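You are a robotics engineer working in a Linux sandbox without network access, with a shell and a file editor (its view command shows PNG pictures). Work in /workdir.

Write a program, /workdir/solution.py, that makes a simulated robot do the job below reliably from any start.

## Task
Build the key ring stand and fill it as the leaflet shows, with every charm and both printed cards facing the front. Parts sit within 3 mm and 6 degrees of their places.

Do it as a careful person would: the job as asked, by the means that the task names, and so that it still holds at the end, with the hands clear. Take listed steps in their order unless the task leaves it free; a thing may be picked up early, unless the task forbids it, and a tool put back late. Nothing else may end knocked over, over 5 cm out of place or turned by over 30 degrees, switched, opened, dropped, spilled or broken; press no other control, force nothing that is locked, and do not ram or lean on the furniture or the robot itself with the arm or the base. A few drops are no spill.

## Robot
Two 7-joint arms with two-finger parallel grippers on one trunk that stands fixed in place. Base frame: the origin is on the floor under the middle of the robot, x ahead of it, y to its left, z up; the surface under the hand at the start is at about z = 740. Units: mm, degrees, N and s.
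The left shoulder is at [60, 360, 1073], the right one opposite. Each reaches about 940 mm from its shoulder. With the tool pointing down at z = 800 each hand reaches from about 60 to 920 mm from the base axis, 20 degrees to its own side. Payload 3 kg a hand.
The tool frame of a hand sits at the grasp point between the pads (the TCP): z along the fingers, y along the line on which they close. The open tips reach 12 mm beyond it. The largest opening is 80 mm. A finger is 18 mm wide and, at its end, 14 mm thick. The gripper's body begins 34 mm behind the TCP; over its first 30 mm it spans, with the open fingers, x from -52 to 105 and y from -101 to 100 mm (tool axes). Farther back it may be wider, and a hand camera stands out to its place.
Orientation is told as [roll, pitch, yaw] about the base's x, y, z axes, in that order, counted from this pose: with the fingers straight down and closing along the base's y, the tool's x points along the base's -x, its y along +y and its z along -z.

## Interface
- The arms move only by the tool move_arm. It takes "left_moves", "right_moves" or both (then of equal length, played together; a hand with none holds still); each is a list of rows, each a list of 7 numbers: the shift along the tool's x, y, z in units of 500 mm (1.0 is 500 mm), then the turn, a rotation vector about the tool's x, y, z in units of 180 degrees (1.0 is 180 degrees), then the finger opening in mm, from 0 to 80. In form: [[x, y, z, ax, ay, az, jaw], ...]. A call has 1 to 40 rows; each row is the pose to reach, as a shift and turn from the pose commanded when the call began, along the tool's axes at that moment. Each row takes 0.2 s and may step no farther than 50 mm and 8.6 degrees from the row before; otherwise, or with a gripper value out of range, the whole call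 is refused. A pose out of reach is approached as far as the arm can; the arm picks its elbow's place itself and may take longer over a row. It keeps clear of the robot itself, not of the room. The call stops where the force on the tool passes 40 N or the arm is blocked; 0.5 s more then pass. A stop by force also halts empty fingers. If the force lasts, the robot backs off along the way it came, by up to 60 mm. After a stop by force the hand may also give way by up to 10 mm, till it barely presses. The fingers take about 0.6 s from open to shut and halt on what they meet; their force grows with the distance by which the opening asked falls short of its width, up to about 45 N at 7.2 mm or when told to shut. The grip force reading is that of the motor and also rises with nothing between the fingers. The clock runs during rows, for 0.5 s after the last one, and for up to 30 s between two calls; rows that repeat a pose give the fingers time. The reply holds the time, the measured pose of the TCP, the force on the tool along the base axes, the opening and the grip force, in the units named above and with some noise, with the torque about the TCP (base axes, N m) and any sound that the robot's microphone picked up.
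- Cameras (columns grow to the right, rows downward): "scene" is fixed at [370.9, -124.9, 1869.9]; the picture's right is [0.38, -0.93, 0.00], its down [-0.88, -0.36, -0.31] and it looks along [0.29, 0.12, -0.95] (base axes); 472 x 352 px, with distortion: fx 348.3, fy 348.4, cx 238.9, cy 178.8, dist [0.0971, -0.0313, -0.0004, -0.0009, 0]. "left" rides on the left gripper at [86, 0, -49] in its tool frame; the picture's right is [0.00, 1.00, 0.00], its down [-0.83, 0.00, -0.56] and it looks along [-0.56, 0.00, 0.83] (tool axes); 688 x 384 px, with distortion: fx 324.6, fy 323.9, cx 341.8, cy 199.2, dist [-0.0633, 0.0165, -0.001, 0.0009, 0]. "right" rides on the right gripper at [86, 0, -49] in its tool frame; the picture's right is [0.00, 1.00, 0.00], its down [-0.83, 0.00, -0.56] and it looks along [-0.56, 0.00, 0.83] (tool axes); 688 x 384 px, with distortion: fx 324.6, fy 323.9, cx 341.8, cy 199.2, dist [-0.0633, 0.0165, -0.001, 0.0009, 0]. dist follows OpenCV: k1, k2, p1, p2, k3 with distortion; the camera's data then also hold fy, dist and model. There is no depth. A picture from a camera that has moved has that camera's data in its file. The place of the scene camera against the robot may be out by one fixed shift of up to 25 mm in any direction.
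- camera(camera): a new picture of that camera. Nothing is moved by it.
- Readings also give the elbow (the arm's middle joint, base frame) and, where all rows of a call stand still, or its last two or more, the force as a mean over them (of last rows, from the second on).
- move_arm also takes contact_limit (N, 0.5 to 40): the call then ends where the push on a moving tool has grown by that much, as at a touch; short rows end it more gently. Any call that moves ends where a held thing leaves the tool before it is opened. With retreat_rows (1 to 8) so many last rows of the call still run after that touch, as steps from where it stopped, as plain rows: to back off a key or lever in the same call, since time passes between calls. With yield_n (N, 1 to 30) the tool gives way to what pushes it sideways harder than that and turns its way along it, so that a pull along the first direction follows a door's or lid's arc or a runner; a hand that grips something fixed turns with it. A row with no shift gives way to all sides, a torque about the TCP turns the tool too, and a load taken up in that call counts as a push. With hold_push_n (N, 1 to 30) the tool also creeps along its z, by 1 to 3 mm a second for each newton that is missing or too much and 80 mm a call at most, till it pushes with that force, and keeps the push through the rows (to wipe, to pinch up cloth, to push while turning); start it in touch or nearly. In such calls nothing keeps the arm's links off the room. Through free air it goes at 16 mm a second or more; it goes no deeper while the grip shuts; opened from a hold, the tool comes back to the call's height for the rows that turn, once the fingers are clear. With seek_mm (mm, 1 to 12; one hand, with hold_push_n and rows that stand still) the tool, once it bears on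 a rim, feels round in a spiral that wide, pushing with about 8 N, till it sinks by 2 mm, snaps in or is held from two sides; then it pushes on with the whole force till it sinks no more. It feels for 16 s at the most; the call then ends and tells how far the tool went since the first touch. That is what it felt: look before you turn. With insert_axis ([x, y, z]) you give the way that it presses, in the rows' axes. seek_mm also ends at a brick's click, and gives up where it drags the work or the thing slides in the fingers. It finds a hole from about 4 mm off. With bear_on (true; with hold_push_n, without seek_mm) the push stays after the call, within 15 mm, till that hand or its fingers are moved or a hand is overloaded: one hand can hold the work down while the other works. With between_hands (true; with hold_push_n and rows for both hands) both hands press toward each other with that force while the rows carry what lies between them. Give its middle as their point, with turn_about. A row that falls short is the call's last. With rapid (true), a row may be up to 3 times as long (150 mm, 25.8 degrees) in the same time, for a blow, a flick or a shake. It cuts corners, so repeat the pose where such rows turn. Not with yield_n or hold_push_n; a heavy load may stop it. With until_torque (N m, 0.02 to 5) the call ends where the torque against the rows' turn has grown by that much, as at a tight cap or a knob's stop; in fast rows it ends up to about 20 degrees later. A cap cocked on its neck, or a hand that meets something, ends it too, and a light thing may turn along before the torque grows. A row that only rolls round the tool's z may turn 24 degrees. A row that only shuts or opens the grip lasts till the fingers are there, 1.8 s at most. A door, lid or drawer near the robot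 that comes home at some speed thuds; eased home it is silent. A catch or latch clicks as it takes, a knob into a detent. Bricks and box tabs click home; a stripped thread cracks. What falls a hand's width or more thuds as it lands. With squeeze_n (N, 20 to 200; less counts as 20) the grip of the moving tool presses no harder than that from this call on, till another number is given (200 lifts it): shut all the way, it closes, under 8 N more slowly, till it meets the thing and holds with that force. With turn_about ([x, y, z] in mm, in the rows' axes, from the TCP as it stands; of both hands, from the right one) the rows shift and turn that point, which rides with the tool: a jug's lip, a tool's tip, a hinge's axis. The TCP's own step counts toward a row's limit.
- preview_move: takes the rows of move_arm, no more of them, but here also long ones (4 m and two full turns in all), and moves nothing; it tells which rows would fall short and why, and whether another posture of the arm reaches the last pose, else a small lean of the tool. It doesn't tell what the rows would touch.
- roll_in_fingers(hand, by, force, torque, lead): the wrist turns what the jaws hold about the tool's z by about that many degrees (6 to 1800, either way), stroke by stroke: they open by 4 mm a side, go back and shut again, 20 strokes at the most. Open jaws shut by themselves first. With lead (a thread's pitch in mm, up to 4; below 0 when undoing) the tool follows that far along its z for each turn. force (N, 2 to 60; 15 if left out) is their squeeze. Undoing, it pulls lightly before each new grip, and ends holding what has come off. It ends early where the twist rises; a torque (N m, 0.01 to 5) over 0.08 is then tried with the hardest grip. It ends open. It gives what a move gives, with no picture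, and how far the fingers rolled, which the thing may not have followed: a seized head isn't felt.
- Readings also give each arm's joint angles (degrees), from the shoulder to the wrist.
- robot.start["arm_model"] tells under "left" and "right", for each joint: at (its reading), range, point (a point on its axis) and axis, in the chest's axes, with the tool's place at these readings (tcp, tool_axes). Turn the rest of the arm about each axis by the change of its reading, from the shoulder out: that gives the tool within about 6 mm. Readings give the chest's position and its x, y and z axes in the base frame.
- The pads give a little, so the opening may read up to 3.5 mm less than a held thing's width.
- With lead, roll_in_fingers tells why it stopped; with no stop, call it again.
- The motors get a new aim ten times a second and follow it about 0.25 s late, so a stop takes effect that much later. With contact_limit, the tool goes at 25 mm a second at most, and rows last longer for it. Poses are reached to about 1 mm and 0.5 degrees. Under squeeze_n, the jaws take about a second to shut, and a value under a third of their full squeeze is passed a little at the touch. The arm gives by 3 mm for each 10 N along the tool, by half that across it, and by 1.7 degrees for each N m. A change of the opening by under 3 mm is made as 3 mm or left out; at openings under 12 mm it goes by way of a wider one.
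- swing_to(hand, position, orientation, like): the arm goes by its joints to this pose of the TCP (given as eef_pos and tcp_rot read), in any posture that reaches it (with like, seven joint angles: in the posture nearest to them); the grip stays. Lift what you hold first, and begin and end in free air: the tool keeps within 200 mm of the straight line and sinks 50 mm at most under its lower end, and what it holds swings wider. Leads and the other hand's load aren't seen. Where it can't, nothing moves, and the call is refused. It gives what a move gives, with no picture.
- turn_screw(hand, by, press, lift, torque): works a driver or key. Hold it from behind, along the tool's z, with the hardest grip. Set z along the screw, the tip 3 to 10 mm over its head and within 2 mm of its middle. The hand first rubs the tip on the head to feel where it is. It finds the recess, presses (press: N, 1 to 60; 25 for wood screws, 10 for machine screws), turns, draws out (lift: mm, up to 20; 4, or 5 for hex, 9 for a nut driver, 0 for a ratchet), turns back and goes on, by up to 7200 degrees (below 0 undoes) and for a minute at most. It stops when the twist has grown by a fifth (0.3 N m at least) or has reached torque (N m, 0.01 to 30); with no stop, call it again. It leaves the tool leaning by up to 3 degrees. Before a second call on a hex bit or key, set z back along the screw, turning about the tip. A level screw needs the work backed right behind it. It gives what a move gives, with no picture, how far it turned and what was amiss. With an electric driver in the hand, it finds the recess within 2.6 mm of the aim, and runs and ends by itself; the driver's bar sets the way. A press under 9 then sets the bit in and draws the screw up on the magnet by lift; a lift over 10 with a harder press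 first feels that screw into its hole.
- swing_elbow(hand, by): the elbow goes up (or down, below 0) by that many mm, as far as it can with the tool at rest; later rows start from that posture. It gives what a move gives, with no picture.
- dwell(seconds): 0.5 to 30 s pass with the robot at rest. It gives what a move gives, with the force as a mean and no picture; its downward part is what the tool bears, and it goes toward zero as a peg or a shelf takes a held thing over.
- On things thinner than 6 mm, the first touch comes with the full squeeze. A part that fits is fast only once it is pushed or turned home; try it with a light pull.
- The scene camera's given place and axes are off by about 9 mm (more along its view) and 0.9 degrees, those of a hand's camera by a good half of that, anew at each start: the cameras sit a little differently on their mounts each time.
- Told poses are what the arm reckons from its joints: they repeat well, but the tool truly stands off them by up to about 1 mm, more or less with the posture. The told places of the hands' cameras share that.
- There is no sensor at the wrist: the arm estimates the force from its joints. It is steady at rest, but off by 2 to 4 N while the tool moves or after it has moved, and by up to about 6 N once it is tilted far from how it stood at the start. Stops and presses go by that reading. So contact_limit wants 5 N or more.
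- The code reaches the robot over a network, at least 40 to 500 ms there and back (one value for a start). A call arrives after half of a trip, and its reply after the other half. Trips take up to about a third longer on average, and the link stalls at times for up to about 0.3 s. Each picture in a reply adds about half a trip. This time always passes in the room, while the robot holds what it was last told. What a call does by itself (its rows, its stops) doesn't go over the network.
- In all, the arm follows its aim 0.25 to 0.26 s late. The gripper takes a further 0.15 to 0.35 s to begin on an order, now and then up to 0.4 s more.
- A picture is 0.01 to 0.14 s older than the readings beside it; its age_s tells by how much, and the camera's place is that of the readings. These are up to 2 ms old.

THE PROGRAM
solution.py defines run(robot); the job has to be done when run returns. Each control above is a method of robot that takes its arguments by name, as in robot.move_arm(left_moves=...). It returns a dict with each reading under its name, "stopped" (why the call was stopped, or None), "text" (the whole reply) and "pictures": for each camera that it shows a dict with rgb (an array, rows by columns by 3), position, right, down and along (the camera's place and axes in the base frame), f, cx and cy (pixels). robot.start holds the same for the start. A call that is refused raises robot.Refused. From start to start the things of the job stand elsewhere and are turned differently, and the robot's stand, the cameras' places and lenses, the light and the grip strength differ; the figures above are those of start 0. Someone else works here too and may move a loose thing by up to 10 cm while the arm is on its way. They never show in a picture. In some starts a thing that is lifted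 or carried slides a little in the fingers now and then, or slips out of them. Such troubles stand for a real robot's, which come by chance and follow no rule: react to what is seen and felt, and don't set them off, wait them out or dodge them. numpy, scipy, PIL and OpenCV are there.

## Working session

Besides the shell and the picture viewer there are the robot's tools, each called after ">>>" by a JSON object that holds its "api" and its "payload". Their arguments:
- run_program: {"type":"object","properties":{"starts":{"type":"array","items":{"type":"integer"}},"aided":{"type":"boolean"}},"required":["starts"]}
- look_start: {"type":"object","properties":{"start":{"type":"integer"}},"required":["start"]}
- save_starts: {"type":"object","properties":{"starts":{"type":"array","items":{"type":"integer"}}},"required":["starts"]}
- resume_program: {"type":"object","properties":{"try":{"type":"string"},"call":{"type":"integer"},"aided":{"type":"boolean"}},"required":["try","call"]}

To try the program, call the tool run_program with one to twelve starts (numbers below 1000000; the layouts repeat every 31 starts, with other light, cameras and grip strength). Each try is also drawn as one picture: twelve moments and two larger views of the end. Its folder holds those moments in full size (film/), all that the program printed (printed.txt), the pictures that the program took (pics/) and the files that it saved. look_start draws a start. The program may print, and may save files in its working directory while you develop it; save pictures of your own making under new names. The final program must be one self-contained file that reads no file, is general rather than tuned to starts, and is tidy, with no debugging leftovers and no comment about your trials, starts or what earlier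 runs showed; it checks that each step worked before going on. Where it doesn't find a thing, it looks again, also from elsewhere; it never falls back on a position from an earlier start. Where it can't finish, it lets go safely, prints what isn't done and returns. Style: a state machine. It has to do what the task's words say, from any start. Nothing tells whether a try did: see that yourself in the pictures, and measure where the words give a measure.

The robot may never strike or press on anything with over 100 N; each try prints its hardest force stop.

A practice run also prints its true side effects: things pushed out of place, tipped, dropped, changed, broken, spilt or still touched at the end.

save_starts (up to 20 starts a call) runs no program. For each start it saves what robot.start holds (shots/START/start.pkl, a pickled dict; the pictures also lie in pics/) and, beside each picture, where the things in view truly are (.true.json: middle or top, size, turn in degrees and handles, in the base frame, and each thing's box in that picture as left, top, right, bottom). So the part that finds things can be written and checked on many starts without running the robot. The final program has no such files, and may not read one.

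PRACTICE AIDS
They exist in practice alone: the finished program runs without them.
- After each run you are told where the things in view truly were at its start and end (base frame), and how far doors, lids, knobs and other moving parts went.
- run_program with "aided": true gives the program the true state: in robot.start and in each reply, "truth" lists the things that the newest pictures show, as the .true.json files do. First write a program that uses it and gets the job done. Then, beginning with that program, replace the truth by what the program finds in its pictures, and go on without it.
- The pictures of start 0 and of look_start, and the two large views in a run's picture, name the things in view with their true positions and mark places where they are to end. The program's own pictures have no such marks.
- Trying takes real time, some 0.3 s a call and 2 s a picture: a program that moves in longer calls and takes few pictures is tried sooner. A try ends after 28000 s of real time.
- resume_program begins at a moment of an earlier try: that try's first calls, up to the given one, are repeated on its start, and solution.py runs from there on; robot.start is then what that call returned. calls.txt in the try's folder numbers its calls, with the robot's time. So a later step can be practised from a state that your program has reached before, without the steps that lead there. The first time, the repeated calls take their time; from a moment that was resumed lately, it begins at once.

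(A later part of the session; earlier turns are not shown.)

```bash
cd /workdir && cat src/g_plans.py
```

```text
# ------------------------------------------------------------------------------------ planning

CARD_LEAN = 3.2                # key rings tip forward in their slots under the weight of the charm
HOVER = 16.0                   # height over the rim of a seat from which it is looked at
BITES = (7.0, 11.0)            # how far the finger tips may reach onto a fallen part
GRAZE = 1.2                    # how much nearer than usual they may come to what it lies on
MEETING = pose(620, 0, 1110)   # where one hand takes a part from the other
STAND_OFF = 90.0               # how far from there each hand waits
STAND_AT = np.array([660.0, 0.0])
RACK_TO_WALL = 305.0           # the wall on the left
RACK_TO_BOARD = pose(7.4, -300, BOARD_Z - RACK_TOP)


@dataclass(eq=False)
class Seat:
    """A place in the stand: the name of the part that belongs there, and what it sits on."""
    label: str
    wants: str
    local: np.ndarray
    host: "Seat" = None
    depth: float = SEAT_DEPTH
    drop: float = 0.0          # the last stretch, where the hand has no room and the part slides down alone
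    by_way_of: "Seat" = None   # where the part can be set down to be gripped anew
    after: tuple = ()          # the seats that are to be filled first
    part: Part = None

    @property
    def pose(self):
        return self.local if self.host is None else self.host.part.pose @ self.local


def leaflet(base):
    """The seats in the leaflet's order.

    The hand needs the room over the rows behind the one that it fills, and the sign leaves the inner
    back slots open from the side only; the outer slots of the middle row serve to change the grip.
    """
    def chained(first, seats):
        for earlier, later in itertools.pairwise([first, *((seat,) for seat in seats)]):
            later[0].after = earlier
        return seats

    floor = Seat("base", "base", None, part=base)
    uprights = (*(Seat(f"{name} side", "side", pose(0, y), floor) for name, y in (("right", -85), ("left", 85))),
                Seat("post", "post", pose(82, 0, -2), floor, depth=SEAT_DEPTH + 2))
    rails = [Seat(f"rail {row + 1}", "rail", pose(x, 0, top + 24), floor, depth=9) for row, (x, top) in enumerate(STEPS)]
    sign, price = Seat("sign", "sign", pose(z=176), uprights[2]), Seat("price card", "price card", pose(-88), floor, drop=6)
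    rings = []
    for inner, outer in (("red", "white"), ("blue", "yellow")):
        half = [Seat(f"{colour} key ring in row {row + 1}", colour, pose(0, COLUMNS[colour]), rails[row])
                for row, colour in ((0, outer), (0, inner), (1, inner), (2, inner), (2, outer), (1, outer))]
        for seat in half[2:5]:
            seat.by_way_of = half[5]
        rings += chained((price,), half)
    return [*uprights, *chained(uprights, [*rails, sign, price]), *sorted(rings, key=lambda seat: seat.host is not rails[0])]


@dataclass(eq=False)
class Grip:
    """A pose of the tool in a part's frame, the width of what it closes on, and how awkward it is."""
    pose: np.ndarray
    width: float
    cost: float


@dataclass
class Handling:
    """How a kind of part is held: as it is set in, and by which boxes, across which axes, when it has fallen."""
    shape: Shape
    thickness: float
    openings: tuple            # the usual one first
    poses: list                # of the tool, each with its cost
    holds: list
    turns: tuple = (0,)        # turns about z that leave it the same
    circles: tuple = (1.0, 1.7, 2.5)     # radii in which it is led round on a rim that it has met

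    @cached_property
    def grips(self):
        return [Grip(place, self.thickness, cost) for place, cost in self.poses]

    @cached_property
    def free_grips(self):
        """All the grips on its holds that keep the hand clear of the rest of it."""
        itself, grips = Solids([(np.eye(4), self.shape.bulk)]), []
        for corners, axis in self.holds:
            width, found = np.ptp(corners[:, axis]), list(grips_round(corners, axis))
            clear = np.min([room(itself, [backed_off(place, by) for place, _ in found], width + 3) for by in (0, 20)], 0)
            grips += [Grip(place, width, 4 * (1 - share) + np.linalg.norm(place[:3, 3] - self.shape.middle) / 60)
                      for (place, share), clearance in zip(found, clear) if clearance > 1.4]
        return grips


def grips_round(corners, axis):
    """Poses of the tool that close across one axis of a box, each with the share of the pads that lies on it."""
    half, closing = np.ptp(corners, axis=0) / 2, np.eye(3)[axis]
    pads = grid_probes(0, np.linspace(-8, 8, 7), [0], np.linspace(-6.5, 11.5, 10))[:, :3]
    for angle in range(0, 360, 15):
        frame = frame_of(corners.mean(0), closing, np.roll(closing, 1)) @ pose(pitch=angle)
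        x, z = frame[:3, 0], frame[:3, 2]
        span = np.abs(x) @ half
        for aside, bite in itertools.product(np.linspace(-span, span, 2 * int(span / 10) + 3)[1:-1], BITES):
            entry = np.max(-(half + np.sign(z) * aside * x) / (np.abs(z) + 1e-9))
            place = frame @ pose(aside, 0, entry + bite - 12)
            share = (np.abs(apply(place, pads) - corners.mean(0)) < half).all(1).mean()
            if share > 0.25:
                yield from ((place @ pose(yaw=turn), share) for turn in (0, 180))


def edge_grips(offsets, z):
    """Grips from above across a part's x, at these distances from its middle, the camera either way."""
    return [(tool(0, way * offset, z, yaw=yaw), cost + (0.3 if way * yaw > 0 else 0))
            for offset, cost in offsets for way in ((1, -1) if offset else (1,)) for yaw in (-90, 90)]


def leaning_grips(*variants):
    """Grips across a part's x with the wrist toward either end of it and the camera on top."""
    return [(tool(0, way * offset, z, pitch=lean, yaw=way * 90), cost)
            for offset, z, lean, cost in variants for way in (1, -1)]


HANDLING = {handling.shape: handling for handling in (
    Handling(SIDE, 9, (24,), [(tool(-2, 0, 40, pitch=-lean) @ pose(yaw=turn), abs(lean) / 10 + turn / 180)
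                              for lean in (0, 10, 20, 30, -10) for turn in (0, 180)],
             [*((corners, 1) for corners in SIDE.boxes[:4]), (box((24, 68), 4.5, (44, 70)), 0),
              (box((-26, -8), 4.5, (-SEAT_DEPTH, 42)), 2), (box((-74, -56), 4.5, (0, 14)), 2)]),
    Handling(POST, 16, (30,), [(tool(0, -25, 168, pitch=lean, yaw=90), abs(lean) / 10) for lean in (0, -10, -20, -30, 10)],
             [(POST.boxes[0], 0), (POST.boxes[0], 1), (POST.boxes[1], 0), (POST.boxes[1], 2)],
             turns=(0, 180), circles=(3.0, 4.5, 6.0)),
    Handling(RAIL, 26, (38, 31), [(grip, cost + extra) for z, extra in ((-6, 0), (1, 2)) for grip, cost
                                  in edge_grips([(0, 0), (30, 0.5), (55, 1), (80, 1.5), (104, 2), (112, 4)], z)],
             [(RAIL.boxes[0], 0), (RAIL.boxes[0], 2)], turns=(0, 180)),
    Handling(SIGN, 2, (14,), edge_grips([(0, 0), (20, 0.5), (40, 1)], 42)
             + leaning_grips((20, 40, 15, 1.5), (10, 40, 32, 2.5)), [(SIGN.boxes[0], 0)]),
    Handling(PRICE_CARD, 2, (14,), edge_grips([(0, 0), (15, 1)], 29)
             + leaning_grips((15, 27, 15, 1.5), (18, 25, 30, 2.5)), [(PRICE_CARD.boxes[0], 0)]),
    Handling(KEY_RING, 2, (14,), edge_grips([(0, 0), (11, 0.5)], 52.5) + leaning_grips((27, 39, 70, 2)),
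             [(KEY_RING.boxes[0], 0), (KEY_RING.bulk[1], 1)]))}


@dataclass
class Plan:
    """One errand: an arm takes a part by a grip, then sets it in a seat or drags its carrier along."""
    arm: Arm
    part: Part
    grip: Grip
    opening: float
    turn: float = 0.0
    seat: Seat = None
    drag: list = None
    sweep: tuple = ()          # the poses by which the hand stands up a card that it has pinched at a slant
    attempts: int = 0
    examined: bool = False

    @property
    def handling(self):
        return HANDLING[self.part.shape]

    @property
    def hold(self):
        """The pose of the tool in the part's frame as it is before the turn."""
        return pose(yaw=self.turn) @ self.grip.pose

    @property
    def taking(self):
        return self.sweep[-1] if self.sweep else self.part.upright @ self.hold

    @property
    def entry(self):
        return self.sweep[0] if self.sweep else self.taking

    @property
    def key(self):
        return self.arm, self.part, self.grip, self.turn

    def stations(self):
        """The poses that the hand has to reach with open and with shut fingers."""
        opened, shut = [], []
        if not self.part.held:
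            opened += [backed_off(self.entry, by) for by in (GRAZE if self.sweep else 0, 15, 30)]
            shut += [*self.sweep[2::2], raised(self.taking, SEAT_DEPTH + HOVER)]
        if self.seat:
            seated = raised(self.seat.pose @ self.grip.pose, self.seat.drop)
            opened += [seated, backed_off(seated, 15)]
            shut += [raised(seated, self.seat.depth + HOVER)]
        return opened, shut


def backed_off(target, by):
    return target @ pose(z=-by)


def obstacles(parts, *without):
    table = np.eye(4), [box((500, 1100), 700, (700, TABLE_Z))]
    return Solids([table] + [(part.pose, part.shape.bulk) for part in parts
                             if not any(part.rides_on(other) for other in without)])


def room(solids, targets, gap, load=()):
    """The clearance of the hand, and of the (pose in the hand, boxes) of its load, at each pose."""
    bodies = [(np.eye(4), hand_boxes(gap)), *load]
    hands = Solids([(target @ local, boxes) for target in targets for local, boxes in bodies])
    return hands.clearances(solids).reshape(len(targets), -1).min(1)


def merit(clearance, margin, cost):
    """How good a plan is; minus infinity where it cannot be done."""
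    if clearance < 1.5 or margin < 3:
        return -np.inf
    return min(clearance, 6) + min(margin, 18) / 4 - cost


def best_plan(parts, options, failed):
    """The best of the (plan, cost) options that can be done, or None; those that have failed come last."""
    best, best_merit, solids = None, -np.inf, cache(lambda part: obstacles(parts, part))
    for plan, cost in options:
        opened, shut = plan.stations()
        margin = min(plan.arm.margin(target) for target in opened + shut)
        cost += np.linalg.norm(opened[0][:2, 3] - plan.arm.shoulder[:2]) / 1000 + 5 * failed.count(plan.key)
        if merit(np.inf, margin, cost) > best_merit:
            clearance = min(*room(solids(plan.part), opened, plan.opening), *room(solids(plan.part), shut, plan.grip.width))
            if merit(clearance, margin, cost) > best_merit:
                best, best_merit = plan, merit(clearance, margin, cost)
    return best


def transfers(arms, offered, seats):
    """The options for bringing one of the offered parts into one of the seats by a usual grip."""
    for part in offered:
        handling = HANDLING[part.shape]
        for arm, seat, (rank, opening), turn, grip in itertools.product(
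                arms, seats, enumerate(handling.openings), handling.turns, handling.grips):
            yield Plan(arm, part, grip, opening, turn, seat), grip.cost + 5 * rank


def pick_ups(arms, parts, part):
    """The options for taking a fallen part by any grip at all."""
    solids = obstacles(parts, part)
    for grip in HANDLING[part.shape].free_grips:
        taking = part.pose @ grip.pose
        if taking[2, 2] < -0.2 and room(solids, [taking], grip.width + 5)[0] > 1.5:
            for arm, (spare, cost) in itertools.product(arms, ((12, 0), (6, 1))):
                yield Plan(arm, part, grip, grip.width + spare), grip.cost + cost + tilt(taking @ DOWNWARD) / 45


def scoops(arms, parts, card):
    """The options for a card that lies too flat: its edge is pinched at a slant, and it swings into line as that rises."""
    corners, solids = card.shape.boxes[0], obstacles(parts, card)
    half, up = np.ptp(corners, axis=0) / 2, np.sign(card.pose[2, 0]) * np.eye(3)[0]
    for outward in (*np.eye(3)[1:], *-np.eye(3)[1:]):
        edge = frame_of(corners.mean(0) + outward * half - up, up, -outward)
        length, span = 2 * np.abs(outward) @ half, np.abs(edge[:3, 0]) @ half - 8
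        lying = card.pose @ edge
        askew = np.degrees(np.arcsin(lying[2, 0]))
        for slant, aside, twist, turn in itertools.product(
                (20, 35, 46, 55, 62, 68), np.linspace(-span, span, 7), np.array([0, -18, 18]) - askew, (0, 180)):
            def gap(lifted, bite):
                angle = np.radians(slant - lifted)
                return bite * np.tan(angle) + 2 / np.cos(angle)

            def hand(lifted, bite):
                return (lying @ pose(z=length, roll=lifted) @ pose(aside, 0, -length, roll=slant - lifted)
                        @ pose(0, gap(lifted, bite) / 2, pitch=twist) @ pose(z=bite - 12, yaw=turn))

            bite = next((bite for bite in (7, 5.5, 4, 3, 2) if hand(0, bite)[2, 2] < -0.4
                         and room(solids, [backed_off(hand(0, bite), GRAZE)], gap(0, bite) + 10)[0] > 1.5), None)
            if bite:
                sweep = tuple(hand(lifted, bite) for lifted in np.linspace(0, slant, slant // 8 + 2))
                grip = Grip(edge @ pose(aside, 1, pitch=twist) @ pose(z=bite - 12, yaw=turn), 2, 0)
                cost = 16 / bite + (slant / 30) ** 2 + abs(aside) / span + abs(twist) / 12 + length / 60
                yield from ((Plan(arm, card, grip, gap(0, bite) + 10, sweep=sweep), cost) for arm in arms)


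def settings(plan, seats):
    """The options for setting a held part in by the grip that it is held with, if that is like a usual one."""
    held = inv(plan.part.pose) @ plan.arm.pose
    for seat, turn in itertools.product(seats, plan.handling.turns):
        grip = Grip(pose(yaw=-turn) @ held, plan.grip.width, 0)
        unlike = min(angle_between(grip.pose, usual.pose) for usual in plan.handling.grips)
        if unlike < 32:
            yield Plan(plan.arm, plan.part, grip, plan.handling.openings[0], turn, seat), unlike / 10


def leaves_room(hold, opening, other):
    """The clearance between a hand that comes or goes at this pose and the other plan's hand."""
    others = Solids([(other.hold, hand_boxes(gap)) for gap in (other.grip.width, other.opening)])
    return room(others, [backed_off(hold, by) for by in (0, 25, 50)], opening).min()


def plan_hand_over(giving, arms, parts, seats, failed):
    """The other hand's grip on a held part: one to set it in with, or else one that leaves room for that."""
    def apart(plan):
        return min(leaves_room(plan.hold, plan.opening, giving), leaves_room(giving.hold, giving.opening, plan))

    part, taker = giving.part, next(arm for arm in arms if arm is not giving.arm)
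    options = [(plan, cost + 40 / apart(plan)) for plan, cost in transfers([taker], [part], seats) if apart(plan) > 8]
    direct = best_plan(parts, options, failed)
    final = direct or best_plan(parts, transfers(arms, [part], seats), failed)
    if direct or not final:
        return direct
    best, best_merit = None, -np.inf
    for grip in giving.handling.free_grips:
        plan = Plan(taker, part, grip, grip.width + 12)
        cost = grip.cost + 5 * failed.count(plan.key)
        if 6 - cost > best_merit:
            value = merit(min(apart(plan), leaves_room(plan.hold, plan.opening, final)) / 5, 3, cost + 0.75)
            best, best_merit = (plan, value) if value > best_merit else (best, best_merit)
    return best


def meetings(giving, taking):
    """Poses of a part in which both hands can hold it, each from its own side; the easiest first."""
    left, right = sorted((giving, taking), key=lambda plan: -plan.arm.sign)
    wrists, middle = [backed_off(plan.hold, WRIST_BEHIND)[:3, 3] for plan in (left, right)], (left.hold + right.hold)[:3, 3] / 2
    between = frame_of(middle, wrists[0] - wrists[1], (wrists[0] + wrists[1]) / 2 - middle + [1e-3, 2e-3, 3e-3])
    found = []
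    for pitch, yaw in itertools.product(range(-180, 180, 20), (0, -20, 20)):
        place = MEETING @ pose(yaw=yaw) @ pose(pitch=pitch) @ inv(between)
        hands = [(plan.arm, place @ backed_off(plan.hold, by)) for plan in (left, right) for by in (0, STAND_OFF)]
        if all(arm.margin(hand) > 10 and hand[0, 2] > -0.3 and hand[2, 2] < 0.3 for arm, hand in hands):
            found.append((sum(hand[2, 2] - hand[0, 2] for arm, hand in hands) + abs(yaw) / 40, place, hands))
    for _, place, hands in sorted(found, key=lambda entry: entry[0]):
        postures = [arm.posture(hand) for arm, hand in hands]
        if all(posture is not None and posture[5] > 20 for posture in postures):
            yield place


def plan_drag(arms, parts, handles, ways):
    """The grip on one of the handles with which their carrier gets farthest along one of the ways."""
    best, best_merit = None, -np.inf
    for part, way in itertools.product(handles, ways):
        handling, carrier = HANDLING[part.shape], part.root
        opening = handling.openings[0]
        standing, passed = obstacles(parts, part), obstacles(parts, carrier)
        for arm, grip in itertools.product(arms, handling.grips):
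            taking = part.upright @ grip.pose
            targets = [place @ inv(carrier.pose) @ taking for place in way]
            able = np.array([arm.margin(target) for target in targets]) > 5
            able &= np.abs(np.diff([arm.wrist_angle(target) for target in [taking, *targets]])) < 90
            count = np.cumprod(able).sum()
            if count and arm.margin(taking) > 5:
                count = np.cumprod(room(passed, targets[:count], opening) > 5).sum()
                value = merit(room(standing, [taking], opening)[0], arm.margin(backed_off(taking, 30)), grip.cost)
                value -= len(way) - count + 10 * (count < len(way))
                if count and value > best_merit:
                    best, best_merit = Plan(arm, part, grip, opening, drag=way[:count]), value
    return best


def level_way(*stations):
    """Level poses a short step apart through stations of (x, y, yaw)."""
    way = []
    for start, end in itertools.pairwise(np.array(stations, float)):
        count = int(np.ceil(max(np.linalg.norm(end[:2] - start[:2]) / 10, abs(end[2] - start[2]) / 4)))
        way += [pose(x, y, DECK_Z, yaw=yaw) for x, y, yaw in np.linspace(start, end, count + 1)[1:]]
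    return way


def crowding(base, parts, places, wanted):
    """For each place of the base, how badly it falls short of the wanted distance from other things."""
    others = Solids([(part.pose, part.shape.bulk) for part in parts
                     if not part.rides_on(base) and part.shape is not BOARD])
    return np.maximum(wanted - Solids([(place, BASE.boxes) for place in places]).clearances(others), 0) ** 2


def overhang(board, places):
    """For each place of the base, how far its feet come too near the front or back edge of the board."""
    feet = np.array([apply(inv(board.pose) @ place, BASE_FEET)[:, 0] for place in places])
    return np.maximum(np.abs(feet).max(1) + 10 - BOARD.boxes[0][1, 0], 0)


def building_site(base, board, parts, arm):
    """A free spot for the base, facing the robot, where the arm that brings the key rings reaches all of it."""
    spots = np.array(list(itertools.product(STAND_AT[0] + np.arange(0, 90, 5.0), np.arange(-110, 40, 5.0))))
    places = [pose(x, y, DECK_Z) for x, y in spots]
    farthest = tool(0, COLUMNS["white"] - 11, 140, yaw=-90)
    shortfall = np.maximum([15 - arm.margin(place @ farthest) for place in places], 0)
    cost = crowding(base, parts, places, 22) / 3 + np.linalg.norm((spots - STAND_AT) * [1.5, 1], axis=1)
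    return spots[(cost + 5 * shortfall + 3 * overhang(board, places)).argmin()]


def ways_to_site(base, board, parts, site):
    """The clearest way there: slide to a spot, turn on it, slide on; either way round if that is close."""
    def trouble(places):
        return crowding(base, parts, places, 10) + overhang(board, places) ** 2

    start, yaw = base.pose[:2, 3], heading(base.pose)
    spots = [start, site, *itertools.product(np.arange(680, 800, 10.0), np.arange(-110, 50, 8.0))]
    options = []
    for first in [yaw] + ([yaw - 360 * np.sign(yaw)] if abs(yaw) > 150 else []):
        turns = [pose(z=DECK_Z, yaw=angle) for angle in np.linspace(first, 0, 16)]
        turning = trouble([pose(*spot) @ turn for spot in spots for turn in turns])
        detours = [np.linalg.norm(spot - start) + np.linalg.norm(spot - site) for spot in np.array(spots)]
        promising = np.argsort(turning.reshape(len(spots), -1).sum(1) + detours)[:8]
        ways = [level_way((*start, first), (*spots[k], first), (*spots[k], 0), (*site, 0)) for k in promising]
        options.append(min(ways, key=lambda way: trouble(way).sum() + 5 * len(way)))
    return options


def plan_route(arm, parts, goal, gap):
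    """Legs that take the hand and its load to the goal over everything, no higher than need be."""
    held = [part for part in parts if part.rides_on(arm)]
    load = [(inv(arm.pose) @ part.pose, part.shape.bulk) for part in held]
    solids, start = obstacles(parts, arm), arm.aim
    ends = room(solids, [start, goal], gap, load)
    best, best_slack = None, -np.inf
    for rise in (None, 0, 20, 40, 65, 90, 120, 150, 185, 220, 260):
        corners = [] if rise is None else [
            arm.within_reach(raised(end, max(start[2, 3], goal[2, 3]) + rise - end[2, 3])) for end in (start, goal)]
        samples = [target for a, b in itertools.pairwise([start, *corners, goal]) for target in arm.between(a, b, 12)]
        gone = np.array([[np.linalg.norm((target - end)[:3, 3]) for end in (start, goal)] for target in samples])
        needed = np.minimum((ends - 1.5 + 0.2 * np.maximum(gone - 20, 0)).min(1), 20)
        slack = (room(solids, samples, gap, load) - needed).min()
        if slack > best_slack + 0.5 or slack >= 0:
            best, best_slack = corners, slack
        if slack >= 0:
            break
    corners = [corner for corner in best if min(np.linalg.norm(corner - end) for end in (start, goal)) > 0.5]
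    return [(corner, FAST) for corner in corners] + [(goal, FAST)]
```

```bash
cd /workdir && cat src/j_job.py
```

```text
# --------------------------------------------------------------------------- the state machine

LOOSE = [3, 3, 0.7, 0.15, 0.15, 1.0]             # doubts: mm along and degrees about x, y, z
ON_AN_EDGE = [2, 3, 1, 0.5, 2, 1]
IN_SEAT = [0.8, 0.8, 0.5, 0.3, 0.5, 0.3]
ASKEW = [1.5, 1.5, 3, 2, 2, 1]
IN_FINGERS = [0.6, 0.3, 0.6, 0.15, 0.3, 0.15]
SLID = [4, 0.3, 4, 0.15, 3, 0.15]
CAMERA = [4, 4, 8, 0.5, 0.5, 0.5]
WELL_SEEN, IN_PLACE, SEATED = 0.65, 0.78, 0.55   # share of the edges that a good fit meets: afar, near by, in the stand
MOST_SETBACKS, MOST_DRAGS = 12, 10
SEARCH_SPOTS = np.array(list(itertools.product((600.0, 780.0), np.arange(-400, 401, 160.0))))
ALOFT = 1050.0                                   # over this height a hand is clear of everything
EMPTY = 0.25                                     # opening of shut fingers that hold nothing


class State(Enum):
    SURVEY = "survey"
    CHOOSE = "choose"
    TAKE = "take"
    DRAG = "drag"
    HOIST = "hoist"
    SET_IN = "set_in"
    CHECK = "check"
    RETREAT = "retreat"
    SEARCH = "search"
    RECOVER = "recover"
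    PICK_UP = "pick_up"
    EXAMINE = "examine"
    REGRIP = "regrip"
    HAND_OVER = "hand_over"
    INSPECT = "inspect"
    FINISH = "finish"


def lean_of(part):
    return CARD_LEAN if part.shape is KEY_RING else 0


def resting_height(part):
    return BOARD_Z - min(low[2] for low, _ in part.shape.bulk)


def levelled(part, place=None):
    """The pose of a part that stands flat on the board at this place, or at its own."""
    place = part.pose if place is None else place
    return pose(*place[:2, 3], resting_height(part), yaw=heading(place))


class Job:
    """Each state is a method that does one step and names the next state."""

    def __init__(self, robot):
        self.arms = self.left, self.right = Arm(robot, "left"), Arm(robot, "right")
        self.refusal = robot.Refused
        self.parts, self.seats = [], []
        self.missing, self.just_found, self.failed = [], [], []
        self.rack_drawn = False
        self.base = self.rack = self.board = self.site = self.plan = self.relay = None
        self.setbacks = self.drags = 0

    def run(self):
        state = State.SURVEY
        while state is not None:
            try:
                state = getattr(self, state.value)()
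            except (Trouble, self.refusal) as trouble:
                state = self.after_trouble(state, trouble)

    def after_trouble(self, state, trouble):
        """A held part gets a second try and is then put back; an empty hand draws back and plans anew."""
        print(f"{state.value}: {trouble}")
        self.setbacks += 1
        plan = self.plan
        if state is State.FINISH:
            return None
        if state is State.SURVEY:
            return State.SURVEY if self.setbacks < 4 else State.FINISH
        if state in (State.CHOOSE, State.INSPECT) or self.setbacks > MOST_SETBACKS:
            return State.FINISH
        if state in (State.CHECK, State.RECOVER):
            return state
        if not plan.part.held:
            self.failed.append(plan.key)
            return State.CHOOSE if state is State.RETREAT else State.RETREAT
        if plan.arm.gap < EMPTY:
            return State.RECOVER
        plan.attempts += 1
        if state in (State.PICK_UP, State.EXAMINE, State.REGRIP, State.HAND_OVER):
            return State.REGRIP if plan.attempts < 5 else State.FINISH
        if plan.attempts == 1 and plan.part.shape in CARDS:
            return State.EXAMINE
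        if plan.attempts == 2:
            self.failed.append(plan.key)
            plan.seat = plan.part.origin
        return State.SET_IN if plan.attempts < 5 else State.FINISH

    # ---- getting about

    def travel(self, arm, goal, jaw=None):
        """Brings the arm to the goal, with the other one out of its way."""
        holding = self.held_by(arm) is not None
        self.park(self.other(arm))
        if not holding and (abs(arm.joints[2]) > 33 or arm.aim[2, 2] > -0.25):
            self.park(arm)
        arm.move(*plan_route(arm, self.parts, goal, arm.gap if holding else max(arm.gap, jaw or 0)), jaw=jaw)

    def rise(self, arm):
        """Brings the arm up into free air."""
        if arm.aim[2, 3] < ALOFT:
            arm.move(*plan_route(arm, self.parts, tool(640, 240 * arm.sign, ALOFT + 10), arm.gap))

    def park(self, arm):
        """Going by the joints also undoes the elbow's creeping sideways as the wrist turns to and fro."""
        if distance_between(arm.aim, arm.rest) > 20:
            self.rise(arm)
            if not arm.swing(arm.rest):
                arm.move((arm.rest, FAST))

    def other(self, arm):
        return self.right if arm is self.left else self.left

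    def held_by(self, arm):
        return next((part for part in self.parts if part.carrier is arm.grasp), None)

    def family(self, part):
        return [other for other in self.parts if other.rides_on(part)]

    # ---- measuring

    def add(self, *arguments, **named):
        self.parts.append(Part(*arguments, **named))
        return self.parts[-1]

    def measure(self, picture, root):
        """Fits a loose thing and what stands on it anew; tells whether it is still about where it was."""
        before = root.local
        if root.shape is RAIL and tilt(before) > 4:
            doubt = ON_AN_EDGE
        else:
            doubt, root.local = LOOSE, levelled(root)
        fit([picture], self.parts, {root: doubt})
        enough = IN_PLACE - (0.15 if root in self.just_found else 0)
        self.just_found = []
        if support([picture], self.parts, self.family(root), play=1.0) >= enough:
            return True
        root.local = before
        self.missing = [part for part in self.loose() if part.shape is root.shape]
        return False

    def loose(self):
        """The things on the board that are still needed."""
        return [part for part in self.parts
                if part.carrier is None and not part.fallen and (part.shape in (BASE, RAIL) or len(self.family(part)) > 1)]

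    def refit(self, picture, part, near, far):
        """Fits a part that has some play, near where it was and farther off; returns how good either fit is.

        The second one is kept only if it is plainly the better.
        """
        before, qualities, places = part.local, [], []
        seen = self.family(part) if part.shape is None else [part]
        for doubt, search in ((near, False), (far, True)):
            part.local = before
            fit([picture], self.parts, {part: doubt}, search=search)
            qualities.append(support([picture], self.parts, seen))
            places.append(part.local)
        part.local = places[qualities[1] > qualities[0] + 0.15]
        return qualities

    def seen_pose(self, picture, part):
        """Where one picture shows a part that stands in a seat, and how well."""
        nominal = part.local
        quality = max(self.refit(picture, part, IN_SEAT, ASKEW))
        seen, part.local = part.pose, nominal
        return seen, quality

    def locate(self, pictures, part, region, last_known=False):
        """Searches the region for a missing thing, perhaps at its last place first; tells whether it was found."""
        others = [other.pose for other in self.parts if other.shape is part.shape and other not in self.missing]
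        before = part.local

        def free(place):
            return not any((np.abs((inv(other) @ place)[:2, 3]) < (20, 200)).all() for other in others)

        def trials():
            if last_known:
                yield levelled(part), IN_PLACE
            for guess in candidates(pictures, PATTERNS[part.shape], region, 5):
                yield guess, WELL_SEEN

        for guess, enough in trials():
            if free(guess) and settle(pictures, self.parts, part, guess) >= enough and free(part.pose):
                self.missing.remove(part)
                return True
        part.local = before
        return False

    # ---- states

    def survey(self):
        """Looks over the table, calibrates both cameras on the kit, and finds every part."""
        pictures = {arm: [] for arm in self.arms}
        shift = (0, 35, -35)[self.setbacks % 3]
        for x, aside, z, yaw in ((540, 270, 1040, 0), (690, 175, 1010, 50), (690, 175, 1010, -20),
                                 (690, 175, 1010, -90), (690, 175, 1010, -160)):
            paths = {}
            for arm in self.arms:
                goal, arm.jaw = tool(x + shift, aside * arm.sign - 25, z - shift / 2, yaw=yaw * arm.sign), 14
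                paths[arm] = arm.path((goal, FAST)) + [goal]
            drive(paths)
            for arm in self.arms:
                pictures[arm].append(arm.look())
        self.parts = []
        self.base = self.add("base", BASE, np.eye(4))
        guess = candidates(sum(pictures.values(), []), PATTERNS[BASE], TABLE, 1)[0]
        for arm in self.arms:
            self.base.local = guess
            fit(pictures[arm], self.parts, {self.base: [4, 4, 0.3, 0.05, 0.05, 1.5]}, CAMERA)
        if settle(pictures[self.right], self.parts, self.base, self.base.local) < WELL_SEEN:
            raise Trouble("the base is not to be seen")
        self.find_kit(pictures)
        for arm in self.arms:
            roots = {part: LOOSE for part in self.parts if part.shape in (BASE, HOLDER, RACK)}
            for root in roots:
                root.local = levelled(root)
            if overhang(self.board, [self.base.pose])[0] > 16:
                roots[self.base] = ASKEW
            fit(pictures[arm], self.parts, roots, CAMERA, search=False)
        self.tell_colours(pictures[self.left])
        self.left.wall = self.rack.pose[1, 3] + RACK_TO_WALL
        self.site = building_site(self.base, self.board, self.parts, self.left)
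        self.seats = leaflet(self.base)
        return State.CHOOSE

    def find_kit(self, pictures):
        holder = self.add("parts holder", HOLDER, np.eye(4))
        for y in (90, 20):
            self.add("side", SIDE, pose(0, y), holder)
        self.add("post", POST, pose(0, -60, yaw=90), holder)
        self.rack = self.add("card rack", RACK, np.eye(4))
        cards = [("sign", SIGN, 0), ("price card", PRICE_CARD, 0)] + 12 * [("key ring", KEY_RING, CARD_LEAN)]
        for (name, shape, lean), (x, y, _) in zip(cards, RACK_SLOTS):
            self.add(name, shape, pose(x, y, 2), self.rack, lean)
        self.missing = [holder, self.rack, *(self.add("rail", RAIL, np.eye(4)) for _ in STEPS)]
        for part in list(self.missing):
            order = self.arms if part is self.rack else self.arms[::-1]
            if not any(self.locate(pictures[arm], part, TABLE) for arm in order):
                raise Trouble(f"the {part.name} is not to be seen")
        self.board = self.add("board", BOARD, levelled(self.rack) @ RACK_TO_BOARD)

    def tell_colours(self, pictures):
        """Names each key ring after the colour of its card; there are three of each."""
        rings = [part for part in self.parts if part.shape is KEY_RING]
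        colours = [face_colour(pictures, self.parts, ring) for ring in rings]
        if any(colour is None for colour in colours):
            raise Trouble("not every key ring is to be seen")
        names = [name for name in CARD_COLOURS for _ in STEPS]
        misfit = np.linalg.norm(np.array(colours)[:, None] - [CARD_COLOURS[name] for name in names], axis=2)
        for ring, index in zip(rings, linear_sum_assignment(misfit ** 2)[1]):
            ring.name = names[index]

    def due(self):
        """The empty seats that wait for no other."""
        return [seat for seat in self.seats if seat.part is None and all(earlier.part for earlier in seat.after)]

    def choose(self):
        """Picks the next errand."""
        due = self.due()
        if not due:
            return State.INSPECT
        if self.base_is_caught():
            due = [min(due, key=lambda seat: seat.pose[0, 3] if seat.wants == "side" else np.inf)]
        self.plan = self.plan_for_base(4, 10) if len(self.family(self.base)) == 2 else None
        fallen = [part.name for part in self.parts if part.fallen]
        for name in sorted(dict.fromkeys(seat.wants for seat in due), key=lambda name: name not in fallen):
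            self.plan = self.plan or self.plan_for([seat for seat in due if seat.wants == name])
        self.plan = (self.plan or self.plan_for_base(2.5, 6) or self.plan_for_rack(due[0])
                     or best_plan(self.parts, transfers(self.arms, self.offered_for(due[0]), [None]), self.failed))
        if self.plan is None:
            raise Trouble(f"no way to put in the {due[0].label}")
        if self.plan.part.fallen:
            return State.PICK_UP if self.plan.part in self.just_found else State.RECOVER
        return State.TAKE

    def base_is_caught(self):
        return overhang(self.board, [self.base.pose])[0] > 16 and self.base.pose[0, 3] < self.site[0] - 12

    def plan_for_base(self, degrees, distance):
        """With a side or a rail for a handle, the base is turned to face the robot and drawn near."""
        (x, y), yaw = self.base.pose[:2, 3], heading(self.base.pose)
        if self.drags >= MOST_DRAGS or (abs(yaw) < degrees and np.linalg.norm(self.site - (x, y)) < distance):
            return None
        self.drags += 1
        ways = ([level_way((x, y, yaw), (x + 40, y, yaw))] if self.base_is_caught() else
                ways_to_site(self.base, self.board, self.parts, self.site))
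        handles = [part for part in self.family(self.base) if part.shape in (SIDE, RAIL)]
        return plan_drag(self.arms, self.parts, handles, ways)

    def offered_for(self, seat):
        """The parts that could go into a seat; one that waits in the stand for a new grip comes first."""
        seated = [other.part for other in self.seats]
        offered = [part for part in self.parts if part.name == seat.wants and part not in seated]
        return [part for part in offered if part.root is self.base] or offered

    def plan_for(self, seats):
        """A fallen part goes first; a part that cannot go straight into its seat goes by way of another."""
        offered, halfway = self.offered_for(seats[0]), seats[0].by_way_of
        fallen, tidy = ([part for part in offered if part.fallen is wanted] for wanted in (True, False))
        choices = [transfers(self.arms, fallen, seats), *(pick_ups(self.arms, self.parts, part) for part in fallen),
                   *(scoops(self.arms, self.parts, part) for part in fallen if part.shape in CARDS),
                   transfers(self.arms, tidy, seats),
                   transfers(self.arms, [part for part in tidy if halfway and part.root is not self.base], [halfway])]
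        return next(filter(None, (best_plan(self.parts, options, self.failed) for options in choices)), None)

    def plan_for_rack(self, seat):
        """A rack with a card that is out of reach is drawn a little nearer by a card in its middle."""
        if self.rack_drawn or not any(part.root is self.rack for part in self.offered_for(seat)):
< truncated lines 319-403 >
...self.let_go(self.plan)
        if self.measure(arm.look(), carrier):
            return State.CHOOSE
        self.missing = self.loose()
        return State.SEARCH

    def follow_twist(self, arm, carrier, hold, pried):
        """A dragged thing lags behind by as much as it pries the fingers open; a picture tells which way."""
        picture, results = arm.look(), []
        for way in (1, -1):
            carrier.local = levelled(carrier, arm.pose @ pose(yaw=way * (1.5 + 3.1 * max(pried, 0))) @ inv(hold))
            fit([picture], self.parts, {carrier: [4, 4, 1, 0.5, 0.5, 2]})
            results.append((support([picture], self.parts, [carrier], play=1.0), carrier.local))
        carrier.local = levelled(carrier, max(results, key=lambda result: result[0])[1])

    def let_go(self, plan, by=30):
        plan.arm.move(jaw=max(plan.opening, min(plan.arm.gap + 5, 80)))
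        plan.arm.move((backed_off(plan.arm.aim, by), CAREFUL))

    def set_in(self):
        """Carries the held part over its seat, measures both, feels the part in and lets it go."""
        arm, part, seat = self.plan.arm, self.plan.part, self.plan.seat
        host, before = seat.host and seat.host.part, seat.pose
        self.travel(arm, raised(seat.pose @ inv(arm.grasp.local @ part.local), seat.depth + HOVER))
        picture = self.look_holding(arm)
        if host and not self.measure(picture, host.root):
            return State.SEARCH
        if distance_between(seat.pose, before) > 5:
            return State.SET_IN
        target = self.seen_pose(picture, host)[0] @ seat.local if host and host.carrier else seat.pose
        unmoved, slid = self.refit(picture, arm.grasp, IN_FINGERS, SLID)
        if part.shape in CARDS and not self.plan.examined and unmoved < max(0.62, slid - 0.07):
            return State.EXAMINE
        if not self.feel_in(arm, target @ inv(arm.grasp.local @ part.local), seat):
            raise Trouble(f"the {seat.label} does not go in")
        part.put(seat.local, host, lean_of(part))
        self.let_go(self.plan)
        return State.CHECK

    def look_holding(self, arm, *watched):
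        picture = arm.look(*watched)
        if self.plan.part.held and self.plan.arm.gap < EMPTY:
            raise Trouble(f"the {self.plan.part.name} is gone from the fingers")
        return picture

    def feel_in(self, arm, goal, seat):
        """Lowers the part a little past the rim, circles there until it sinks, and pushes it home."""
        def height():
            return arm.pose[2, 3] - goal[2, 3]

        arm.move((raised(goal, seat.depth + 2.5), SLOW))
        aim = pose(*(arm.aim - arm.pose)[:2, 3] / 2) @ goal
        pressing = raised(aim, seat.depth - 5.5)
        arm.move((pressing, CREEP))
        for radius in self.plan.handling.circles:
            if seat.depth - 3.8 < height() < seat.depth + 2:
                drive({arm: [pose(yaw=angle) @ pose(radius) @ pose(yaw=-angle) @ pressing
                             for angle in range(0, 361, 45)] + [pressing]})
        if height() <= seat.depth - 3.8:
            for push in (2.5, 6) if not seat.drop else (-seat.drop,):
                arm.move((raised(aim, -push), CREEP))
                if height() < 2:
                    break
            if height() < seat.drop + 2.5 or (self.plan.attempts and height() < seat.depth / 2):
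                arm.move((raised(aim, height() - 0.3), SLOW))
                return True
        arm.move((raised(aim, seat.depth + HOVER), SLOW))
        return False

    def check(self):
        """Makes sure from a picture that the part sits in its seat; for a card only one from the front will do."""
        arm, part, seat = self.plan.arm, self.plan.part, self.plan.seat
        if seat is part.origin and part.root is not self.base:
            return State.CHOOSE
        at_a_glance = part.shape not in CARDS and self.astray(arm.look(), [part]) == []
        if not at_a_glance and self.astray(self.front_view(arm, part.middle[2]), [part]):
            return State.RECOVER
        self.tick_off(seat, part)
        return State.CHOOSE

    def tick_off(self, seat, part):
        if seat in self.due():
            seat.part = part
            print(f"{seat.label} is in")

    def front_view(self, arm, height):
        """A picture of the stand from the front that shows what is at this height."""
        self.travel(arm, arm.within_reach(levelled(self.base) @ tool(-170, 0, max(230, height - DECK_Z + 130), pitch=-25)))
        return arm.look()

    def astray(self, picture, parts):
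        """Those parts of the stand that the picture does not show in their seats."""
        self.measure(picture, self.base)
        sights = [(part, *self.seen_pose(picture, part)) for part in parts]
        return [part for part, seen, quality in sights if quality < SEATED
                or distance_between(seen, part.pose) > 3.5 or angle_between(seen, part.pose) > 5]

    def retreat(self):
        """Takes an empty hand back from whatever it met; a part that was not between the fingers is looked for."""
        missed = self.plan.arm.jaw == 0 and not self.plan.drag
        self.let_go(self.plan)
        return State.RECOVER if missed else State.CHOOSE

    def search(self):
        """Looks for things that are no longer where they were, first near those places, then all over."""
        pictures, sought = [], list(self.missing)
        holding = self.plan.arm if self.held_by(self.plan.arm) else None
        for attempt, (back, aside, yaw) in enumerate(((50, 0, 0), (0, 60, -90), (120, 120, -45), (120, -120, 0))):
            seen_from = []
            for x, y in sorted((part.pose[:2, 3] for part in self.missing), key=lambda place: place[1]):
                if all(abs(y - other) > 150 for other in seen_from):
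                    seen_from.append(y)
                    arm = holding or (self.left if y > -100 else self.right)
                    view = tool(x - back, y + aside * arm.sign, 1080 if holding else 1030, yaw=yaw * arm.sign)
                    self.travel(arm, arm.within_reach(view))
                    pictures.append(self.look_holding(arm))
            for part in list(self.missing):
                near = np.clip(part.pose[:2, 3] + [[-130], [130]], *TABLE)
                self.locate(pictures, part, near if attempt < 2 else TABLE, last_known=True)
            if not self.missing:
                self.just_found = sought
                return State.SET_IN if holding else State.CHOOSE
        raise Trouble(f"the {self.missing[0].name} is not to be found")

    def recover(self):
        """Looks for a fallen part: where it was last, where it came from and was to go, and then all over."""
        part = self.plan.part
        seats = [seat for seat in (part.origin, self.plan.seat) if seat and seat.host]
        expected = [seat.pose @ tipped(lean_of(part)) for seat in seats] + [part.pose]
        last, origin = part.middle[:2], part.origin.pose[:2, 3]
        back = np.clip(origin - last, -40, 40) if part.held else 0
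        part.put(part.pose, None, fallen=True)
        others, seen_from = [other for other in self.parts if other is not part], []
        for spot in (last + back, origin, *(place[:2, 3] for place in expected), *SEARCH_SPOTS):
            if all(np.linalg.norm(spot - other) > 70 for other in seen_from):
                seen_from.append(spot)
                if self.find_near(spot, part, others, expected):
                    break
        else:
            print(f"the {part.name} is not to be found")
            self.parts = others
            return State.CHOOSE
        self.just_found = [part]
        for seat, place in zip(seats, expected):
            if part.shape.coincide(place, part.pose, 4) and (part.shape not in CARDS or angle_between(place, part.pose) < 30):
                part.put(seat.local, seat.host.part, lean_of(part))
                self.tick_off(seat, part)
        return State.CHOOSE

    def find_near(self, spot, part, others, expected):
        """Looks at a spot from four sides; tells whether the fallen part lies there."""
        arm, size, pictures = self.left if spot[1] > -100 else self.right, np.ptp(part.shape.points, axis=0).max(), []
        part.local = pose(z=-ENDLESS)
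        for yaw in (65, -20, -105, -190):
            view = arm.within_reach(tool(*spot, 940 if size < 150 else 1000, yaw=yaw * arm.sign))
            while room(obstacles(others), [view], 14)[0] < 20:
                view = arm.within_reach(raised(view, 15))
            self.travel(arm, view, jaw=14)
            pictures.append(arm.look())
        fit(pictures, others, {other: LOOSE for other in others if other.carrier is None}, search=False)
        reach = 100 + size / 2
        region = np.array([[*(spot - reach), TABLE_Z - 5], [*(spot + reach), 1000]])
        found = find_fallen(pictures, self.parts, part, region, expected) >= WELL_SEEN
        if found and part.shape in CARDS:
            face_forward(part, sum(lettering(picture, self.parts, part) for picture in pictures))
        return found

    def pick_up(self):
        """Takes a fallen part as it lies."""
        plan, self.just_found = self.plan, []
        target = plan.taking
        self.travel(plan.arm, backed_off(plan.entry, 30), jaw=plan.opening)
        plan.arm.look()
        self.close_on(plan, target)
        self.book(plan, target)
        plan.arm.move((raised(target, SEAT_DEPTH + HOVER), SLOW))
        return State.EXAMINE if plan.part.shape in CARDS else State.REGRIP

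    def examine(self):
        """Shows both faces of a held card to the other camera, to tell its place in the fingers and its front."""
        arm, part = self.plan.arm, self.plan.part
        looker, shown = self.other(arm), MEETING @ tool(y=60 * arm.sign, roll=-50 * arm.sign)
        view = tool(pitch=-30, yaw=90 * arm.sign)
        view[:3, 3] = apply(shown, np.array([0, 0, 30])) - apply(view @ looker.mount, np.array([0, 0, 190]))
        self.park(looker)
        self.rise(arm)
        counts, places = 0, []
        for spin in (0, 180):
            if not (arm.swing(shown @ pose(yaw=spin)) and (spin or looker.swing(view))):
                raise Trouble(f"the {part.name} cannot be shown to the other hand")
            picture = self.look_holding(looker, arm)
            if find_in_fingers(picture, self.parts, part) < WELL_SEEN:
                raise Trouble(f"the {part.name} is not to be made out in the fingers")
            counts = counts + lettering(picture, self.parts, part)
            places.append(to_vector(arm.grasp.local))
        arm.grasp.local = from_vector(np.mean(places, axis=0))
        face_forward(part, counts)
        self.plan.examined = True
        looker.move((backed_off(view, 60), FAST))
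        return State.REGRIP

    def regrip(self):
        """Goes on to the seat if the grip allows that; otherwise the other hand is to take the part over."""
        plan, part = self.plan, self.plan.part
        plan = self.plan = replace(plan, grip=Grip(inv(part.pose) @ plan.arm.pose, plan.grip.width, 0))
        due = [seat for seat in self.due() if seat.wants == part.name]
        for seats in (due, [seat.by_way_of for seat in due if seat.by_way_of]):
            setting = best_plan(self.parts, settings(plan, seats), self.failed)
            if setting:
                self.plan = replace(setting, attempts=plan.attempts, examined=plan.examined)
                self.book(self.plan, plan.arm.pose)
                self.park(self.other(plan.arm))
                if plan.arm.aim[2, 3] > ALOFT:
                    seated = setting.seat.pose @ setting.grip.pose
                    plan.arm.swing(plan.arm.within_reach(raised(seated, MEETING[2, 3] - seated[2, 3])))
                return State.SET_IN
        self.relay = plan_hand_over(plan, self.arms, self.parts, due + [seat.by_way_of for seat in due if seat.by_way_of], self.failed)
        if self.relay is None:
            raise Trouble(f"no way to grip the {part.name} anew")
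        return State.HAND_OVER

    def hand_over(self):
        """Both hands meet in free air, and the empty one takes the part from the other."""
        giving, taking = self.plan, self.relay
        self.failed.append(taking.key)
        self.park(taking.arm)
        self.rise(giving.arm)
        for place in meetings(giving, taking):
            if all(plan.arm.swing(place @ backed_off(plan.hold, STAND_OFF)) for plan in (giving, taking)):
                break
        else:
            raise Trouble(f"the hands cannot meet at the {giving.part.name}")
        giving.arm.move((place @ giving.hold, CAREFUL))
        try:
            taking.arm.move((backed_off(taking.taking, 30), CAREFUL), jaw=taking.opening)
            self.look_holding(taking.arm, giving.arm)
            target = taking.taking
            self.close_on(taking, target)
            self.book(replace(taking, attempts=giving.attempts), target)
        finally:
            self.let_go(taking if self.plan is giving else giving, STAND_OFF)
        return State.REGRIP

    def inspect(self):
        """Looks the finished stand over from the front; a card that is not in its seat after all is sought again."""
        doubted = [seat.part for seat in self.seats]
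        for height in (DECK_Z, DECK_Z + 200):
            doubted = self.astray(self.front_view(self.left, height), doubted)
        for seat in self.seats:
            if seat.part in doubted and seat.part.shape in CARDS and self.setbacks < MOST_SETBACKS:
                self.plan, seat.part = replace(self.plan, part=seat.part, seat=seat), None
                self.setbacks += 4
                return State.RECOVER
        for part in doubted:
            print(f"a {part.name} may not be fully home")
        return State.FINISH

    def set_down(self, arm, part):
        """Lays a part that will go in nowhere on a free spot of the board."""
        hold, solids = inv(arm.pose) @ part.pose, obstacles(self.parts, arm)
        height = BOARD_Z + 4 + max(apply(hold, part.shape.points)[:, 2].max(), 12)
        spots = [tool(x, y, height, yaw=yaw) for x in (600, 680, 760) for y in range(-400, 401, 40) for yaw in (0, 90)]
        spots = [spot for spot in spots if arm.margin(spot) > 10]
        spot = spots[room(solids, [raised(spot, 15) for spot in spots], 80, [(hold, part.shape.bulk)]).argmax()]
        self.rise(arm)
        self.travel(arm, raised(spot, HOVER))
        arm.move((spot, CREEP))
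        part.put(part.pose, None, fallen=True)
        self.let_go(self.plan)

    def finish(self):
        for arm in self.arms:
            part = self.held_by(arm)
            if part:
                self.set_down(arm, part)
            self.park(arm)
        undone = [seat.label for seat in self.seats if seat.part is None]
        print("not done: " + ", ".join(undone) if undone or not self.seats else "the stand is built and filled")


def run(robot):
    Job(robot).run()
```

```bash
cd /workdir && sed -n 315,410p src/j_job.py
```

```text
    def plan_for_rack(self, seat):
        """A rack with a card that is out of reach is drawn a little nearer by a card in its middle."""
        if self.rack_drawn or not any(part.root is self.rack for part in self.offered_for(seat)):
            return None
        self.rack_drawn = True
        x, y = self.rack.pose[:2, 3]
        yaw = heading(self.rack.pose)
        cards = sorted(self.family(self.rack)[1:], key=lambda card: abs(card.local[1, 3]) + card.local[0, 3] / 10)
        return plan_drag(self.arms, self.parts, cards[:2], [level_way((x, y, yaw), (x - 35, y, yaw))])

    def take(self):
        """Looks at the part from close by, grips it and, unless it is a handle, lifts it out."""
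        plan = self.plan
        arm, part, planned = plan.arm, plan.part, plan.taking
        self.travel(arm, backed_off(planned, 30), jaw=plan.opening)
        picture = arm.look()
        if not self.measure(picture, part.root):
            return State.SEARCH
        if distance_between(plan.taking, planned) > 5 or angle_between(plan.taking, planned) > 3:
            return State.CHOOSE
        target = plan.taking
        firm = part if part.shape in (SIDE, POST, RAIL) else part.carrier
        if firm.carrier is not None:
            target = self.seen_pose(picture, firm)[0] @ inv(firm.pose) @ target
        part.origin = self.place_of(part)
        self.close_on(plan, target)
        if plan.drag:
            return State.HOIST if part.root is self.base and self.base_is_caught() else State.DRAG
        self.book(plan, target)
        arm.move((raised(target, SEAT_DEPTH + HOVER), SLOW))
        return State.SET_IN if plan.seat else State.REGRIP

    def close_on(self, plan, target):
        arm, play = plan.arm, 1.35 + plan.part.fallen * plan.grip.width / 4
        entry = plan.entry if plan.sweep else target
        arm.move((backed_off(entry, 20), CAREFUL), (entry, SLOW))
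        arm.move(jaw=0)
        if plan.sweep:
            arm.move(*((place, CREEP) for place in plan.sweep[1:]), (raised(target, 4), CREEP))
        if arm.gap < EMPTY or abs(arm.gap + 0.65 - plan.grip.width) > play:
            raise Trouble(f"the fingers did not close on the {plan.part.name}")

    def book(self, plan, target):
        """From now on the part counts as held by the plan's arm, whose fingers have shut near the target."""
        local = inv(plan.grip.pose)
        local[[0, 2], 3] += (inv(plan.arm.pose) @ target)[[0, 2], 3]
        plan.arm.grasp.local = np.eye(4)
        plan.part.put(local, plan.arm.grasp)
        self.plan = replace(plan, turn=0)

    def place_of(self, part):
        """A seat that stands for the place where a part is now."""
        label = f"{part.name} in its former place"
        if part.carrier is None:
            return Seat(label, part.name, levelled(part))
        return Seat(label, part.name, part.local @ tipped(-part.lean), Seat(label, "", None, part=part.carrier))

    def drag(self):
        """Slides a carrier over the board by the part that stands in it, a stretch at a time."""
        arm, carrier, way = self.plan.arm, self.plan.part.root, self.plan.drag
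        square, gap = inv(levelled(carrier)) @ arm.aim, arm.gap
        hold, twisted = raised(square, 2), False
        while way and arm.gap < gap + 10:
            count = 2 if twisted else 4
            place, way = way[:count][-1], way[count:]
            if arm.margin(place @ hold) < 0:
                break
            arm.move((place @ hold, SLOW))
            carrier.local = place
            if twisted or arm.gap > gap + 0.6:
                self.follow_twist(arm, carrier, square, arm.gap - gap)
                hold, twisted = inv(carrier.pose) @ arm.aim, arm.gap > gap + 0.6
            if np.linalg.norm(arm.force[:2]) > 12:
                break
        return self.end_drag(arm, carrier)

    def hoist(self):
        """Feet that hang over the board's edge would catch on it: the handle, canted in its slot, lifts them."""
        arm, start = self.plan.arm, self.plan.arm.aim
        foot = pose(*self.plan.part.pose[:3, 3]) @ pose(z=-SEAT_DEPTH / 2)
        canted = foot @ pose(pitch=7.5) @ inv(foot) @ start
        shift = self.plan.drag[-1] @ inv(self.base.pose)
        arm.move((canted, CREEP), (raised(canted, 5), CREEP), (shift @ raised(canted, 5), SLOW), (shift @ start, CREEP))
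        self.base.local = self.plan.drag[-1]
        return self.end_drag(arm, self.base)

    def end_drag(self, arm, carrier):
        self.let_go(self.plan)
        if self.measure(arm.look(), carrier):
            return State.CHOOSE
        self.missing = self.loose()
        return State.SEARCH

    def follow_twist(self, arm, carrier, hold, pried):
        """A dragged thing lags behind by as much as it pries the fingers open; a picture tells which way."""
```

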